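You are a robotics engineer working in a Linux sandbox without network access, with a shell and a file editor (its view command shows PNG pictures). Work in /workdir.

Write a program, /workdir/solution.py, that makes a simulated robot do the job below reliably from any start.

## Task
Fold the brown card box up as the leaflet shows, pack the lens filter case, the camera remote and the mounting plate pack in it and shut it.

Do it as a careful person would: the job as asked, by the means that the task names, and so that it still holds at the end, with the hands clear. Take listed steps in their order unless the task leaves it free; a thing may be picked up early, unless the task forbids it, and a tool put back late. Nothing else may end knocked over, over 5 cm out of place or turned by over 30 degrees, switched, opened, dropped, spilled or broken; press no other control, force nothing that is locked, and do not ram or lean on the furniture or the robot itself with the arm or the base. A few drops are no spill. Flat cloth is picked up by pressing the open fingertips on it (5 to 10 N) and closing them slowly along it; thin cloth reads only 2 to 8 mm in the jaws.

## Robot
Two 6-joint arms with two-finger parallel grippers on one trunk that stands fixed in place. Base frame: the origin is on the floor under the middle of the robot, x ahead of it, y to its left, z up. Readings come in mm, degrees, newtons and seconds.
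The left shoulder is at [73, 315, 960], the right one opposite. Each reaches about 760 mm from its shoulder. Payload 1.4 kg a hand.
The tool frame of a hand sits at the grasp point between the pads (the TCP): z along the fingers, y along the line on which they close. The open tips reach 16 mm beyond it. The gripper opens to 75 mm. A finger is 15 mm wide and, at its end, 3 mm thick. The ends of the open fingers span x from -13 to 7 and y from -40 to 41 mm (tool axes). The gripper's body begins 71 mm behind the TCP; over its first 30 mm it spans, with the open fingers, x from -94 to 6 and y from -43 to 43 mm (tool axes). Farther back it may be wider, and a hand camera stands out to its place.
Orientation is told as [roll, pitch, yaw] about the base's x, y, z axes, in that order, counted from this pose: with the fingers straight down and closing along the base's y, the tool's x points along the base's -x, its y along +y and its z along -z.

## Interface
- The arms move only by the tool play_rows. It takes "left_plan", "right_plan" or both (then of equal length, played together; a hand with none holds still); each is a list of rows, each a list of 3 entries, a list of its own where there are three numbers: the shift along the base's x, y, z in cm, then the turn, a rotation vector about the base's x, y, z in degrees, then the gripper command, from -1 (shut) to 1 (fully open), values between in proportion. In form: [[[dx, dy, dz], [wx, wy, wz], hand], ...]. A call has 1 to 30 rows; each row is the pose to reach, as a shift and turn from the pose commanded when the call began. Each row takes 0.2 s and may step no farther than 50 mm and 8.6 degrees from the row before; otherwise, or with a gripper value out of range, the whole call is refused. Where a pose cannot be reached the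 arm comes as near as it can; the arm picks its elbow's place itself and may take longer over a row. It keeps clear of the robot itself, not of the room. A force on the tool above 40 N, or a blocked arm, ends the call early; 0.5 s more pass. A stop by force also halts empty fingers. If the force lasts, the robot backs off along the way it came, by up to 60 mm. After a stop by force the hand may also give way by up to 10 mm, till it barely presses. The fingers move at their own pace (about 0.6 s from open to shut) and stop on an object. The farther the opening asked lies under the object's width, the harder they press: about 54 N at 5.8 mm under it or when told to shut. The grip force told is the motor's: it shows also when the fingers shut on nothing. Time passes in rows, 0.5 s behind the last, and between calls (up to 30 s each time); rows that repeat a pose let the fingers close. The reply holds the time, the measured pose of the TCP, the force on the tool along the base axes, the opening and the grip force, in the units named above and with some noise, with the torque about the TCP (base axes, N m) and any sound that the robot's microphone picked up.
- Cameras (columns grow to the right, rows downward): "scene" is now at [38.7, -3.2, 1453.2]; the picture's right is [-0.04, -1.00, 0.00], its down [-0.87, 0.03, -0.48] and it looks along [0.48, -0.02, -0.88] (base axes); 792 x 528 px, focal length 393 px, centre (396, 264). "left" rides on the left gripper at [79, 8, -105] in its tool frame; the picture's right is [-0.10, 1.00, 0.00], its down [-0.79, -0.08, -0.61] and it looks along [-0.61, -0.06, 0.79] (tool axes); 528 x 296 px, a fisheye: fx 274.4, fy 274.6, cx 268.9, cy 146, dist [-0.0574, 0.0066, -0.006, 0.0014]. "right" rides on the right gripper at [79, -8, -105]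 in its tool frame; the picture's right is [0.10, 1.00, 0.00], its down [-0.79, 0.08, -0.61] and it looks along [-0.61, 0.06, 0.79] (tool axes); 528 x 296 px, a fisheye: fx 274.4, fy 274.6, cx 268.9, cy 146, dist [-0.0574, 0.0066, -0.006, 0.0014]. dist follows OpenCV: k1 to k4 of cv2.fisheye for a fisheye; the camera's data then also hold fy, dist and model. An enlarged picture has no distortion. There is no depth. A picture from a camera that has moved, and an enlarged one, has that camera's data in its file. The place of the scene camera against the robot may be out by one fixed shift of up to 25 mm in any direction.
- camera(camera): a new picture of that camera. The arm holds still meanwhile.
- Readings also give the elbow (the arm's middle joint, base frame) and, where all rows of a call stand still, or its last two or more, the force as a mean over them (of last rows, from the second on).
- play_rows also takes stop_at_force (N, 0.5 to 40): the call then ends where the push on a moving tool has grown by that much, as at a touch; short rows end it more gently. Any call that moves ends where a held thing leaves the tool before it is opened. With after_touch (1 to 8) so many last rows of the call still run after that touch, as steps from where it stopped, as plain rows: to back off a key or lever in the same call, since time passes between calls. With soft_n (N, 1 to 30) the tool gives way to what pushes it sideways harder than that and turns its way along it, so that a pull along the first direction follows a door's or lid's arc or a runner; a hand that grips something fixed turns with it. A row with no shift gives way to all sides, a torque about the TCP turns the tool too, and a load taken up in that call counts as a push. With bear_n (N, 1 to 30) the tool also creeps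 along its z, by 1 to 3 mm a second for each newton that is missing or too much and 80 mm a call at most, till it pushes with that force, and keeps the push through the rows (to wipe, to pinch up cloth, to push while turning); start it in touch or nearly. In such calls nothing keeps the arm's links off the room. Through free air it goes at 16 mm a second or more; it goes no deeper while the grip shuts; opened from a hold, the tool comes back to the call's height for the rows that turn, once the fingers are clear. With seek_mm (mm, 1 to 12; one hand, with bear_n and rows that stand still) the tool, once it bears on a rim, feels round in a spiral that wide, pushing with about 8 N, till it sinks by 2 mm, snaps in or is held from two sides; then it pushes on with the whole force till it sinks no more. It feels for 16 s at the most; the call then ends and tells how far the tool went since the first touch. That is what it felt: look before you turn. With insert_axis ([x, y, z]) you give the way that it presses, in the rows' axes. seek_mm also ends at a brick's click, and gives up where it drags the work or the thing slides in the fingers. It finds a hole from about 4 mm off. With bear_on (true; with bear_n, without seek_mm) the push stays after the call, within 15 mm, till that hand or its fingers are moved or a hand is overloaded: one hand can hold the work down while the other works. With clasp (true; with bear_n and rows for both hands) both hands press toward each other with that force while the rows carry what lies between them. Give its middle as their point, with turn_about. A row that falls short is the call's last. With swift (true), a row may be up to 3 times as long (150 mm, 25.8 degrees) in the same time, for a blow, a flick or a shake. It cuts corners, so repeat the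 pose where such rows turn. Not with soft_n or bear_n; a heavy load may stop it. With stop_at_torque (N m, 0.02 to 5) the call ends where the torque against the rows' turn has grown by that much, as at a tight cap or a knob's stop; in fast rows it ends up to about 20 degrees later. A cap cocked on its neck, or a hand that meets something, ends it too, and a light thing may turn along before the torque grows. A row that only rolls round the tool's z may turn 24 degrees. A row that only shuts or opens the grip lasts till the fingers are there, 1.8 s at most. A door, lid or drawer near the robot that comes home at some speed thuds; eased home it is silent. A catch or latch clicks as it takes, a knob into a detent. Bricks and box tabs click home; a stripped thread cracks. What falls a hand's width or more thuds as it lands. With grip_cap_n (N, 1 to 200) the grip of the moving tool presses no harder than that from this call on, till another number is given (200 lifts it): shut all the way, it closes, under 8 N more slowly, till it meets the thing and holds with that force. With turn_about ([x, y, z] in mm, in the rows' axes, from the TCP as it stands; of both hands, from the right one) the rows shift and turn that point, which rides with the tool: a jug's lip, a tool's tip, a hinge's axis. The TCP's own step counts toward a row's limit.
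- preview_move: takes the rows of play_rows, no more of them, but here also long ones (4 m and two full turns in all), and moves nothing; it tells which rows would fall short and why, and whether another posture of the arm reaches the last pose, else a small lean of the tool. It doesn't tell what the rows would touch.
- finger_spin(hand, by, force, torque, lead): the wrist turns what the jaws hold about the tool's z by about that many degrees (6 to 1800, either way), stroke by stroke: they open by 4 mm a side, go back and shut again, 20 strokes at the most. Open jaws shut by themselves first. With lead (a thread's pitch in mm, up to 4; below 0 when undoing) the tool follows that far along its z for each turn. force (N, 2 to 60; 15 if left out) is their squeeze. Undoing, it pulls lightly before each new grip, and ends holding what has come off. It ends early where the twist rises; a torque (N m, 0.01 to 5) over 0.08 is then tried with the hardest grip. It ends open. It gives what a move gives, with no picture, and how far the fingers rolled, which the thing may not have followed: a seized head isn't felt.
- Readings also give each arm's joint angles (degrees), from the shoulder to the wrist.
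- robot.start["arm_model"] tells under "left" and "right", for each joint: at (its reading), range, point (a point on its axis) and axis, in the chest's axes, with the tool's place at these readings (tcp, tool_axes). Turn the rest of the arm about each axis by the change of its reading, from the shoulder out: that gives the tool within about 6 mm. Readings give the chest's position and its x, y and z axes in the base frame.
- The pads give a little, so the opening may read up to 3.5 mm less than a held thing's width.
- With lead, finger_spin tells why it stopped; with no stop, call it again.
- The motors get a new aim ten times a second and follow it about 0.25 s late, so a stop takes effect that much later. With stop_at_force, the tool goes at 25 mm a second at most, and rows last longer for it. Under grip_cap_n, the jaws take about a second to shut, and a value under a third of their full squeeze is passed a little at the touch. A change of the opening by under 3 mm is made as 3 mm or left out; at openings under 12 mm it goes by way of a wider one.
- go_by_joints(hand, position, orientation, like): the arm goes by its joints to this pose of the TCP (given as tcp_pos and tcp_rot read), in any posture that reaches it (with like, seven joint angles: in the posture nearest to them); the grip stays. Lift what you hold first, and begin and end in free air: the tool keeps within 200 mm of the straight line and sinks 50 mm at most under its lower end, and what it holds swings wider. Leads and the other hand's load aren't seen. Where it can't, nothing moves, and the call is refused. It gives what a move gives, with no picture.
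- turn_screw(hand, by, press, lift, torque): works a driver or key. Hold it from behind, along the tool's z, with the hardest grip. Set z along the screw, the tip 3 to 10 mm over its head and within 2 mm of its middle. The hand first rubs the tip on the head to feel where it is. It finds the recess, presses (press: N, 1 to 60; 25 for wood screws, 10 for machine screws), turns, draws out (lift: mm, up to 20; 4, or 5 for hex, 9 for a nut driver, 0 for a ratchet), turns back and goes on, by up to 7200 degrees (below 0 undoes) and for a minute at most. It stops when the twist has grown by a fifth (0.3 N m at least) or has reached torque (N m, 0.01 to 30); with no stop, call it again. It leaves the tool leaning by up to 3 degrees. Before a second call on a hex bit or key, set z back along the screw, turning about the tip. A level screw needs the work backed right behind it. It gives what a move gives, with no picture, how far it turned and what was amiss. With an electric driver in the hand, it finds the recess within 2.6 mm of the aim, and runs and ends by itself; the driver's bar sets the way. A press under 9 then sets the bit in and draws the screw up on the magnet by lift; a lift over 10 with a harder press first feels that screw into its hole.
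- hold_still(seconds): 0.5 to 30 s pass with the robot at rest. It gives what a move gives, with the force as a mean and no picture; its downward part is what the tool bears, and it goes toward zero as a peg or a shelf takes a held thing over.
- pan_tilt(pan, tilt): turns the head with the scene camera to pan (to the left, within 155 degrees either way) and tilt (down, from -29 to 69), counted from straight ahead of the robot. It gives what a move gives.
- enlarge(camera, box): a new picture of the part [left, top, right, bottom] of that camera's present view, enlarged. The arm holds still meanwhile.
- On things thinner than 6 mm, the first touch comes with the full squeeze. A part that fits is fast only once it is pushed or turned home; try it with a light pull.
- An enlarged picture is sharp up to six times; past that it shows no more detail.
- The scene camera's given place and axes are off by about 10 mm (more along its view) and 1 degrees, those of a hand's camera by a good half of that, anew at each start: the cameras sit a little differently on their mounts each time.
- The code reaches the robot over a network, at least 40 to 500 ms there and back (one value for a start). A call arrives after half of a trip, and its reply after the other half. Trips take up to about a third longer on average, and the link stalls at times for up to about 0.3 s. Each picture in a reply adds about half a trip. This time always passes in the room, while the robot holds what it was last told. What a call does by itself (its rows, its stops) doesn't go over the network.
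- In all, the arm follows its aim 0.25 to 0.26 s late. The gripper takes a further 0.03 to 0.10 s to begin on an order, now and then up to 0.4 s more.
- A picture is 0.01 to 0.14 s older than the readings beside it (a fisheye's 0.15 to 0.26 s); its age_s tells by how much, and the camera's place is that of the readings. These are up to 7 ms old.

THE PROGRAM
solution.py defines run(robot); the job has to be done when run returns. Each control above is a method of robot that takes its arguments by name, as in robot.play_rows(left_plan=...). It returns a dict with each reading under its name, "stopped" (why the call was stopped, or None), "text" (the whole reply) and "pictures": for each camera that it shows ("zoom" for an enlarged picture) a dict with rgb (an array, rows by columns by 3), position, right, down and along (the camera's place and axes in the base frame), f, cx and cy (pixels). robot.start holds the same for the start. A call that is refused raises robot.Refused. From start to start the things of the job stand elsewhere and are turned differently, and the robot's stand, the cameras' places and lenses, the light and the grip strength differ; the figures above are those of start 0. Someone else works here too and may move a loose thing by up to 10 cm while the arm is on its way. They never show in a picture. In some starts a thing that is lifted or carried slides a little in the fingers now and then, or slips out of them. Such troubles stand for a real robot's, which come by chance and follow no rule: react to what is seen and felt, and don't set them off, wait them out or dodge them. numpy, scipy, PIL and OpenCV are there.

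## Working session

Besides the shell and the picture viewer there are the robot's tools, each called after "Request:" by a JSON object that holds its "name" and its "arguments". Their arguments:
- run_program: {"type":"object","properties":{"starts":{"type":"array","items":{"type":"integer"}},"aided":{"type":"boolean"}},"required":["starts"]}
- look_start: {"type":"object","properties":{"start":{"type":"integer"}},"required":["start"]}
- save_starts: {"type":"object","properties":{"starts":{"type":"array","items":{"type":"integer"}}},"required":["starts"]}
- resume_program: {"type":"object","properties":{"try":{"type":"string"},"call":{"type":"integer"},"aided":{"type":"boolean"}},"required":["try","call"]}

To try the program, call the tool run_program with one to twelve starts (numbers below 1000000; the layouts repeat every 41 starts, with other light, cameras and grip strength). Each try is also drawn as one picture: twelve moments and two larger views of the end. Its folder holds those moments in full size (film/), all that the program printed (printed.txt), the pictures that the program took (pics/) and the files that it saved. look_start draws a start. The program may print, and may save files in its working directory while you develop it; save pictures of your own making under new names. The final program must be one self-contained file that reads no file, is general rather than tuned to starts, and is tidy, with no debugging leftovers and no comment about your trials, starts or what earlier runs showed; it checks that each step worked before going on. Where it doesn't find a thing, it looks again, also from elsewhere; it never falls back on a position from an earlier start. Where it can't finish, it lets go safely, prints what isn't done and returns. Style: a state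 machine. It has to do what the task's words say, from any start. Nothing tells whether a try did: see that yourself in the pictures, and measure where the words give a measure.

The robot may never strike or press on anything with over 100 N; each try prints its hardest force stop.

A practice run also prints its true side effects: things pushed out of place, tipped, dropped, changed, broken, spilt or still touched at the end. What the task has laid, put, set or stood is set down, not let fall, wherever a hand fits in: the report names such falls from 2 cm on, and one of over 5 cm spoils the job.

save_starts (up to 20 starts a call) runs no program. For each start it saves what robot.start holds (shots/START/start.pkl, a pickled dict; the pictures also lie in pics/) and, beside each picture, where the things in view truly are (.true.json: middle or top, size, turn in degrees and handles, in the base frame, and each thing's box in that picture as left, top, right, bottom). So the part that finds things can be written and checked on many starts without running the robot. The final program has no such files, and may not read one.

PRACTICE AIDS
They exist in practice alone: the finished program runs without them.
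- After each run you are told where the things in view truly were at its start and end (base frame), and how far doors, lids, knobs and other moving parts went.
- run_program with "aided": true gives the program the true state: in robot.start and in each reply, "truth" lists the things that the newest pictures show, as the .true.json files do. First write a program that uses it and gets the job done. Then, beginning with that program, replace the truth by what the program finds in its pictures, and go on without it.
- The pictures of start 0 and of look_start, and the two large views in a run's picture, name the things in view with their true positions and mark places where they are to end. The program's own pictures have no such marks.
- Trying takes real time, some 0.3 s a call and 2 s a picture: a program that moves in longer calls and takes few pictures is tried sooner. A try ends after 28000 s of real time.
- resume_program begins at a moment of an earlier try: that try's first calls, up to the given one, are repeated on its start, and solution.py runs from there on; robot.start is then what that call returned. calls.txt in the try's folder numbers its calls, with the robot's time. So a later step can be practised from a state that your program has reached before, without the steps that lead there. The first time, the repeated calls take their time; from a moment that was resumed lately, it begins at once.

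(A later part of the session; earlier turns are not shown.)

```bash
cd /workdir && for d in runs/105_start*; do echo -n "$d: "; awk '{print $4}' $d/calls.txt | sort | uniq -c | tr '\n' ' ' | tr -s ' '; tail -1 $d/calls.txt; done; ls runs/105_start129/pics | grep png | tr '\n' ' '
```

```text
runs/105_start129:  50 camera 156 enlarge 140 go_by_joints 49 hold_still 1 pan_tilt 414 play_rows 810 1223.4 s enlarge
runs/105_start138:  53 camera 153 enlarge 134 go_by_joints 49 hold_still 1 pan_tilt 401 play_rows 791 1114.4 s enlarge
runs/105_start139:  47 camera 116 enlarge 116 go_by_joints 49 hold_still 1 pan_tilt 340 play_rows 669 919.3 s enlarge
runs/105_start140:  49 camera 147 enlarge 136 go_by_joints 48 hold_still 1 pan_tilt 427 play_rows 808 1179.2 s enlarge
runs/105_start141:  49 camera 119 enlarge 118 go_by_joints 48 hold_still 1 pan_tilt 341 play_rows 676 930.5 s enlarge
runs/105_start142:  48 camera 122 enlarge 126 go_by_joints 48 hold_still 1 pan_tilt 382 play_rows 727 963.8 s enlarge
runs/105_start143:  48 camera 117 enlarge 122 go_by_joints 48 hold_still 1 pan_tilt 351 play_rows 687 1021.0 s enlarge
runs/105_start144:  49 camera 129 enlarge 124 go_by_joints 48 hold_still 1 pan_tilt 377 play_rows 728 1126.8 s enlarge
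runs/105_start145:  48 camera 116 enlarge 114 go_by_joints 48 hold_still 1 pan_tilt 349 play_rows 676 1055.5 s enlarge
runs/105_start146:  48 camera 126 enlarge 126 go_by_joints 48 hold_still 1 pan_tilt 376 play_rows 725 1075.7 s enlarge
runs/105_start147:  49 camera 127 enlarge 124 go_by_joints 49 hold_still 1 pan_tilt 365 play_rows 715 936.7 s enlarge
runs/105_start148:  48 camera 125 enlarge 120 go_by_joints 48 hold_still 1 pan_tilt 362 play_rows 704 926.8 s enlarge
000_left.png 000_right.png 000_scene.png 004_scene.png 005_zoom.png 006_left.png 011_left.png 014_left.png 018_left.png 021_left.png 025_left.png 028_left.png 032_left.png 035_left.png 039_left.png 042_left.png 046_left.png 049_left.png 053_left.png 056_left.png 060_left.png 063_left.png 067_left.png 070_left.png 073_right.png 078_right.png 081_right.png 085_right.png 088_right.png 092_right.png 095_right.png 099_right.png 102_right.png 106_right.png 109_right.png 113_right.png 116_right.png 120_right.png 123_right.png 127_right.png 130_right.png 134_right.png 137_right.png 139_zoom.png 140_scene.png 141_scene.png 142_zoom.png 143_scene.png 144_zoom.png 145_zoom.png 146_scene.png 147_zoom.png 148_zoom.png 149_zoom.png 150_zoom.png 165_zoom.png 181_zoom.png 195_zoom.png 214_zoom.png 215_zoom.png 217_zoom.png 218_zoom.png 239_zoom.png 240_zoom.png 241_zoom.png 242_zoom.png 255_zoom.png 256_zoom.png 257_zoom.png 258_zoom.png 267_zoom.png 287_zoom.png 288_zoom.png 289_zoom.png 290_zoom.png 308_zoom.png 309_zoom.png 310_zoom.png 311_zoom.png 319_zoom.png 320_zoom.png 321_zoom.png 322_zoom.png 323_zoom.png 332_zoom.png 348_zoom.png 349_zoom.png 350_zoom.png 351_zoom.png 363_zoom.png 364_zoom.png 365_zoom.png 366_zoom.png 378_zoom.png 379_zoom.png 381_zoom.png 382_zoom.png 424_zoom.png 425_zoom.png 426_zoom.png 427_zoom.png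 443_zoom.png 444_zoom.png 445_zoom.png 446_zoom.png 462_zoom.png 463_zoom.png 464_zoom.png 465_zoom.png 482_zoom.png 483_zoom.png 484_zoom.png 485_zoom.png 511_zoom.png 512_zoom.png 513_zoom.png 514_zoom.png 523_zoom.png 542_zoom.png 543_zoom.png 544_zoom.png 545_zoom.png 561_zoom.png 562_zoom.png 563_zoom.png 564_zoom.png 576_zoom.png 577_zoom.png 578_zoom.png 579_zoom.png 588_zoom.png 589_zoom.png 590_zoom.png 591_zoom.png 608_zoom.png 609_zoom.png 610_zoom.png 611_zoom.png 622_zoom.png 623_zoom.png 624_zoom.png 626_zoom.png 636_zoom.png 637_zoom.png 638_zoom.png 639_zoom.png 656_zoom.png 657_zoom.png 658_zoom.png 659_zoom.png 670_zoom.png 671_zoom.png 672_zoom.png 673_zoom.png 681_zoom.png 702_zoom.png 703_zoom.png 704_zoom.png 705_zoom.png 708_left.png 722_zoom.png 723_zoom.png 724_zoom.png 725_zoom.png 728_left.png 742_zoom.png 743_zoom.png 744_zoom.png 746_zoom.png 749_right.png 761_zoom.png 762_zoom.png 763_zoom.png 764_zoom.png 767_right.png 779_zoom.png 780_zoom.png 781_zoom.png 782_zoom.png 783_zoom.png 784_zoom.png 785_zoom.png 794_zoom.png 795_zoom.png 796_zoom.png 797_zoom.png 800_right.png 803_zoom.png 804_zoom.png 805_zoom.png 806_zoom.png 807_scene.png 808_zoom.png 811_right.png 824_zoom.png 825_zoom.png 826_zoom.png 827_zoom.png 828_zoom.png 829_zoom.png 830_zoom.png 838_zoom.png 839_zoom.png 840_zoom.png 841_zoom.png 842_zoom.png 843_zoom.png 844_zoom.png 869_zoom.png 
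```

```bash
cd /workdir && for d in runs/105_start*; do echo -n "${d##*_}: "; ls $d/pics | grep -E "_(left|right)\.png" | awk -F_ '$1>150' | tr '\n' ' '; echo; done; grep -n "def pick" -A45 src/e_skills.py | head -90
```

```text
start129: 708_left.png 728_left.png 749_right.png 767_right.png 800_right.png 811_right.png 
start138: 153_left.png 658_left.png 678_left.png 691_left.png 710_left.png 721_left.png 740_left.png 755_left.png 790_right.png 
start139: 444_right.png 639_left.png 660_left.png 680_right.png 
start140: 153_left.png 169_left.png 189_left.png 783_left.png 804_left.png 824_right.png 
start141: 609_left.png 630_left.png 646_left.png 665_left.png 686_right.png 
start142: 151_right.png 241_left.png 700_left.png 720_left.png 740_right.png 
start143: 153_left.png 645_left.png 661_left.png 681_left.png 702_right.png 
start144: 475_right.png 688_left.png 699_left.png 719_left.png 740_right.png 
start145: 154_left.png 489_right.png 648_left.png 668_left.png 689_right.png 
start146: 153_left.png 680_left.png 700_left.png 720_left.png 739_right.png 
start147: 674_left.png 685_left.png 705_left.png 726_right.png 
start148: 438_right.png 655_left.png 675_left.png 694_left.png 714_right.png 
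515:    def pick(self, plane, name):
516-        """Go down round a thing until the fingertips feel the table, and take it."""
517-        width = min(75, ITEMS[name][0] + 26)
518-        plane.go(plane.pose(0, 34, 0, width), rest=1)
519-        plane.bias = self.rig.settle(plane.hand, plane.pose(0, 34, 0, width))
520-        plane.go(plane.pose(0, 14, 0, width), *[plane.pose(0, 0, 0, width, push=(0, -force)) for force in (2, 6)],
521-                 step=LANDING_STEP)
522-        floor = plane.where()[1]
523-        if floor < 11:
524-            plane.go(plane.pose(0, floor + 2, 0, width), plane.pose(0, floor + 2, 0, 0), rest=5, grip_cap_n=30)
525-            if self.holds(plane.hand, name):
526-                plane.bias = plane.bias + UP * floor
527-                return True
528-        plane.go(jaws(width), plane.pose(0, 80, 0, width))
529-        self.failed_grips.append(plane)
530-        return False
531-
532-    def holds(self, hand, name):
533-        return abs(self.rig.width(hand) - ITEMS[name][0] + 1.5) < 5 and self.rig.squeeze(hand) > 5
534-
535-    def put(self, source, target, name, height):
536-        """Carry the held thing at a height from one plane's origin to another's and set it down."""
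537-        hand, width = source.hand, ITEMS[name][0] + 9
538-        target.bias = UP * source.bias[2]
539-        path = [source.pose(0, 25, 0, 0)]
540-        for share in np.linspace(0, 1, 6):
541-            path.append(self.aloft(source, target, share, height))
542-        path.append(target.pose(0, min(height, 75), 0, 0))
543-        for poses in (path[:2], path[2:]):
544-            source.go(*poses, rest=1)
545-            if not self.holds(hand, name):
546-                return False
547-        lead = self.rig.settle(hand, path[-1])
548-        target.bias = target.bias + lead * (1, 1, 0)
549-        target.go(target.pose(0, 14, 0, 0), step=15)
550-        target.go(target.pose(0, 1, 0, 0, push=(0, -4)), step=6, rest=1)
551-        z = target.where()[1] - source.bias[2] + lead[2]
552-        target.go(target.pose(0, min(z, 20), 0, 0), jaws(width), rest=3)
553-        target.go(target.pose(0, 85, 0, width), step=20)
554-        return True
555-
556-    @staticmethod
557-    def aloft(source, target, share, height):
558-        """A pose on the way between two planes, turning the way that the wrist allows."""
559-        ends = [plane.pose(0, height, 0, 0) for plane in (source, target)]
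560-        low = [plane.pose(0, 60, 0, 0) for plane in (source, target)]
```

```bash
cd /workdir && cat > /tmp/m2.py <<'E'
import cv2,numpy as np,glob,os
rows=[]
for s in (129,138,141,143,144,146,147,148):
    fs=[f for f in sorted(glob.glob(f'runs/105_start{s}/pics/*.png')) if ('left' in f or 'right' in f) and int(os.path.basename(f).split('_')[0])>550]
    ims=[]
    for f in fs:
        im=cv2.resize(cv2.imread(f),(240,135),interpolation=cv2.INTER_AREA)
        cv2.putText(im,f'{s} '+os.path.basename(f)[:5],(3,14),0,.5,(0,0,255),2); ims.append(im)
    while len(ims)<8: ims.append(ims[0]*0)
    rows.append(np.hstack(ims))
cv2.imwrite('view/picks.png',np.vstack(rows))
E
python3 /tmp/m2.py
```

```text
(no output)
```

View /workdir/view/picks.png

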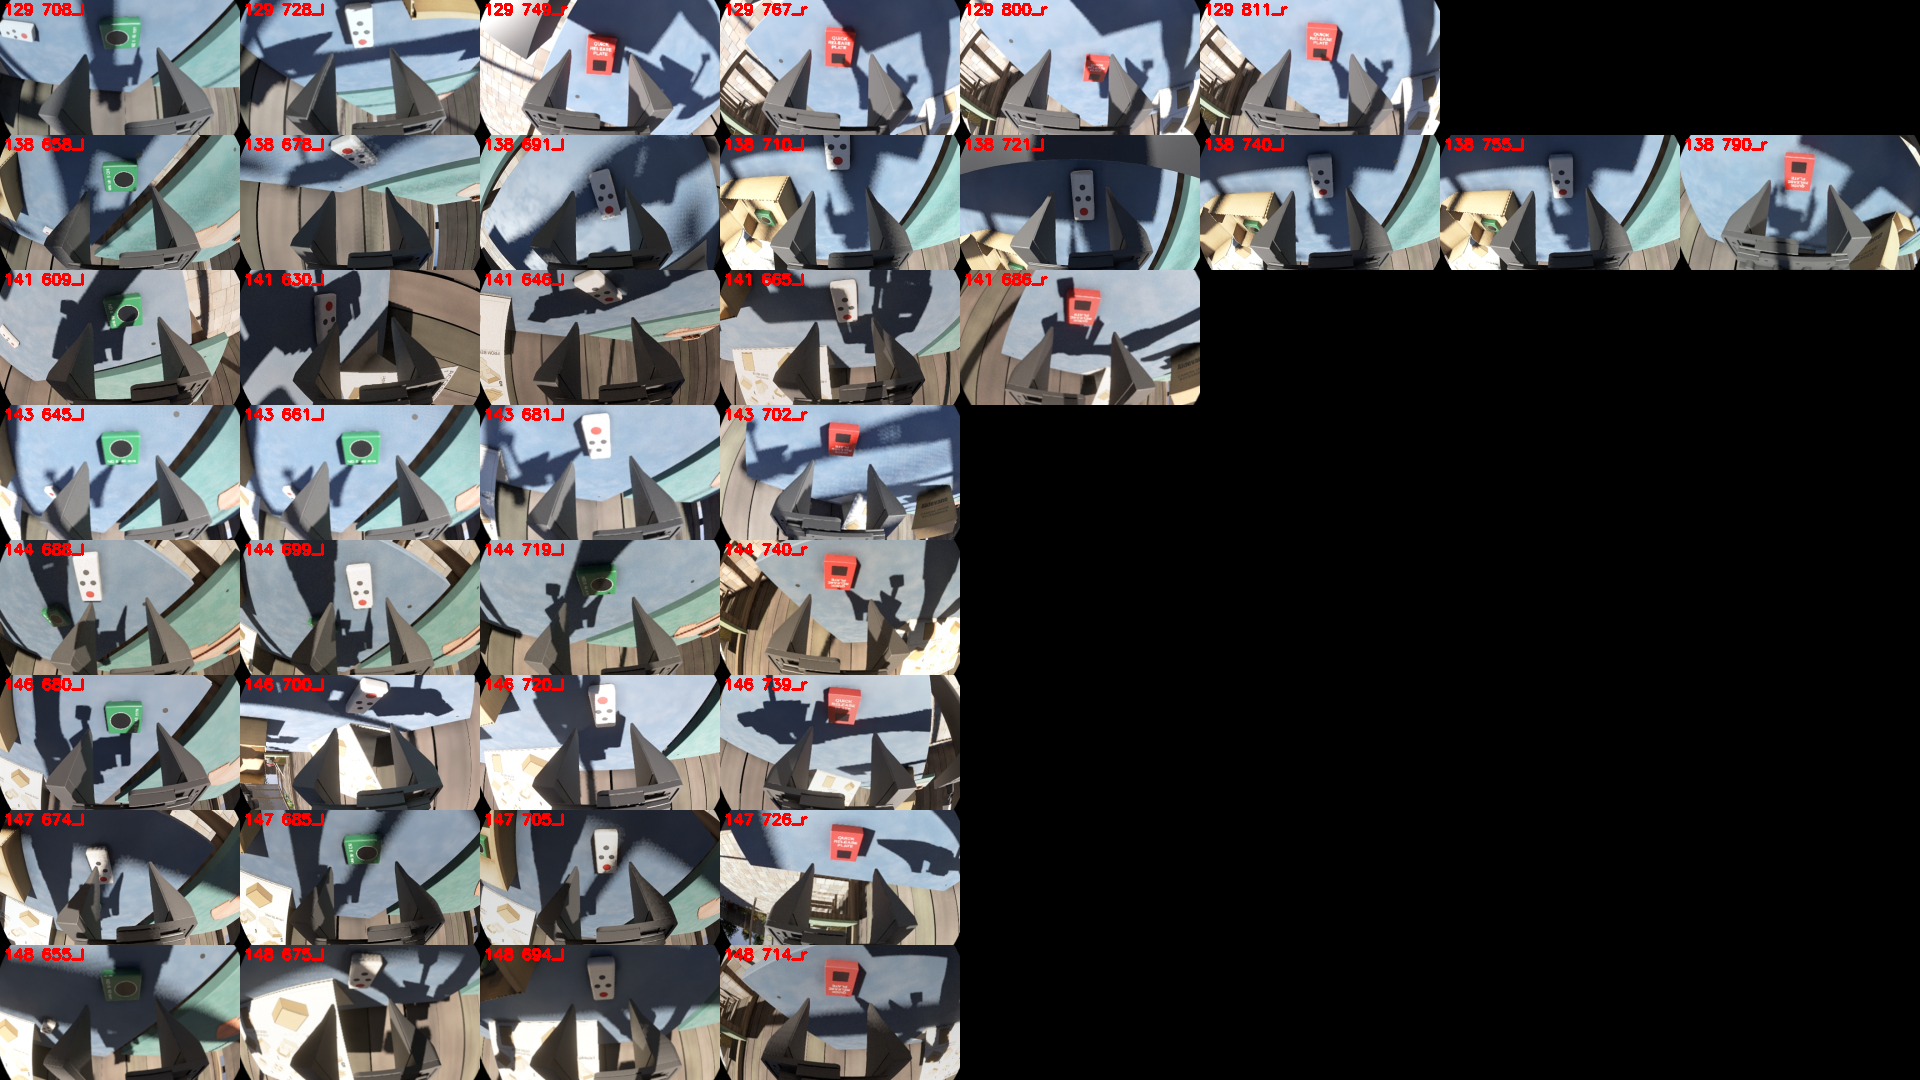

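```bash
cd /workdir && python3 - <<'E'
import re
for s in (138,141,143):
    L=[l.split() for l in open(f'runs/105_start{s}/calls.txt')]
    idx=[i for i,l in enumerate(L) if l[3]=='camera' and i>480]
    print(s)
    for i in idx:
        seq=[];t=float(L[i][1])
        for l in L[i+1:i+16]:
            if l[3] in('enlarge','camera'): break
            seq.append(f"{l[3][:4]}{float(l[1])-t:.1f}");t=float(l[1])
        print('  ',L[i][0],L[i][1],' '.join(seq))
E
```

```text
138
   603 859.8 play1.4 play0.9 play2.3 play3.0 play1.5 play4.1 play0.9 play1.5 play1.8 play1.9 play1.7 play0.9 go_b1.5
   623 888.1 play1.2 play0.8 play3.1 play1.8 go_b1.4
   635 901.4 play1.4 play0.9 play2.9 play3.3 play1.4 play5.1 play0.8 play1.1 play1.9 play1.8 play1.5 go_b1.3
   654 929.4 play1.2 go_b1.3
   660 933.2 
   665 937.5 play1.5 play0.8 play2.3 play3.3 play1.4 play2.1 play0.8 play1.1 play1.8 play1.9 play1.6 go_b1.3
   684 961.9 play1.5 play0.8 play2.1 play3.2 play1.9 play0.9 play2.2 go_b1.5
   699 980.8 play1.4 play0.9 play2.1 play3.2 play1.5 play3.1 play1.1 play1.7 play1.7 play1.9 play1.6 play0.9 go_b1.5
   733 1023.0 play1.5 play0.9 play2.3 play3.2 play2.6 play5.1 play0.9 play1.4 play1.9 play1.9 play1.6 play1.9 go_b1.8
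141
   557 756.1 play1.4 play0.8 play2.3 play3.0 play1.6 play4.1 play0.9 play1.6 play1.8 play1.8 play1.6 play0.8 go_b1.5
   577 784.2 play1.5 play0.8 play2.6 play2.8 play1.7 go_b1.5
   587 796.2 
   593 801.0 play1.3 play0.8 play3.3 play3.4 play1.4 play3.0 play0.8 play1.0 play2.4 play1.8 play1.4 go_b1.3
   612 827.0 play1.3 play0.9 play2.8 play3.4 play1.6 play3.0 play0.8 play1.4 play1.8 play1.8 play1.4 play0.8 go_b1.5
   632 853.6 play1.1 play0.8 play2.9 play3.4 play2.3 play6.1 play0.8 play1.6 play2.0 play1.8 play1.6 play1.8 go_b1.8
143
   590 863.3 play1.5 play0.9 play2.3 play2.9 play1.5 play1.2 play3.3 go_b1.6
   605 883.2 play1.5 play0.9 play2.3 play3.1 play1.7 play4.1 play1.0 play1.7 play1.9 play1.9 play1.7 play0.9 go_b1.6
   625 912.3 play1.3 play0.9 play2.9 play3.5 play1.7 play3.1 play0.9 play1.7 play1.9 play1.9 play1.7 play0.9 go_b1.6
   645 941.3 play1.5 play2.7 play3.4 play2.5 play6.1 play0.9 play1.7 play2.1 play2.0 play1.7 play1.9 go_b1.9
```

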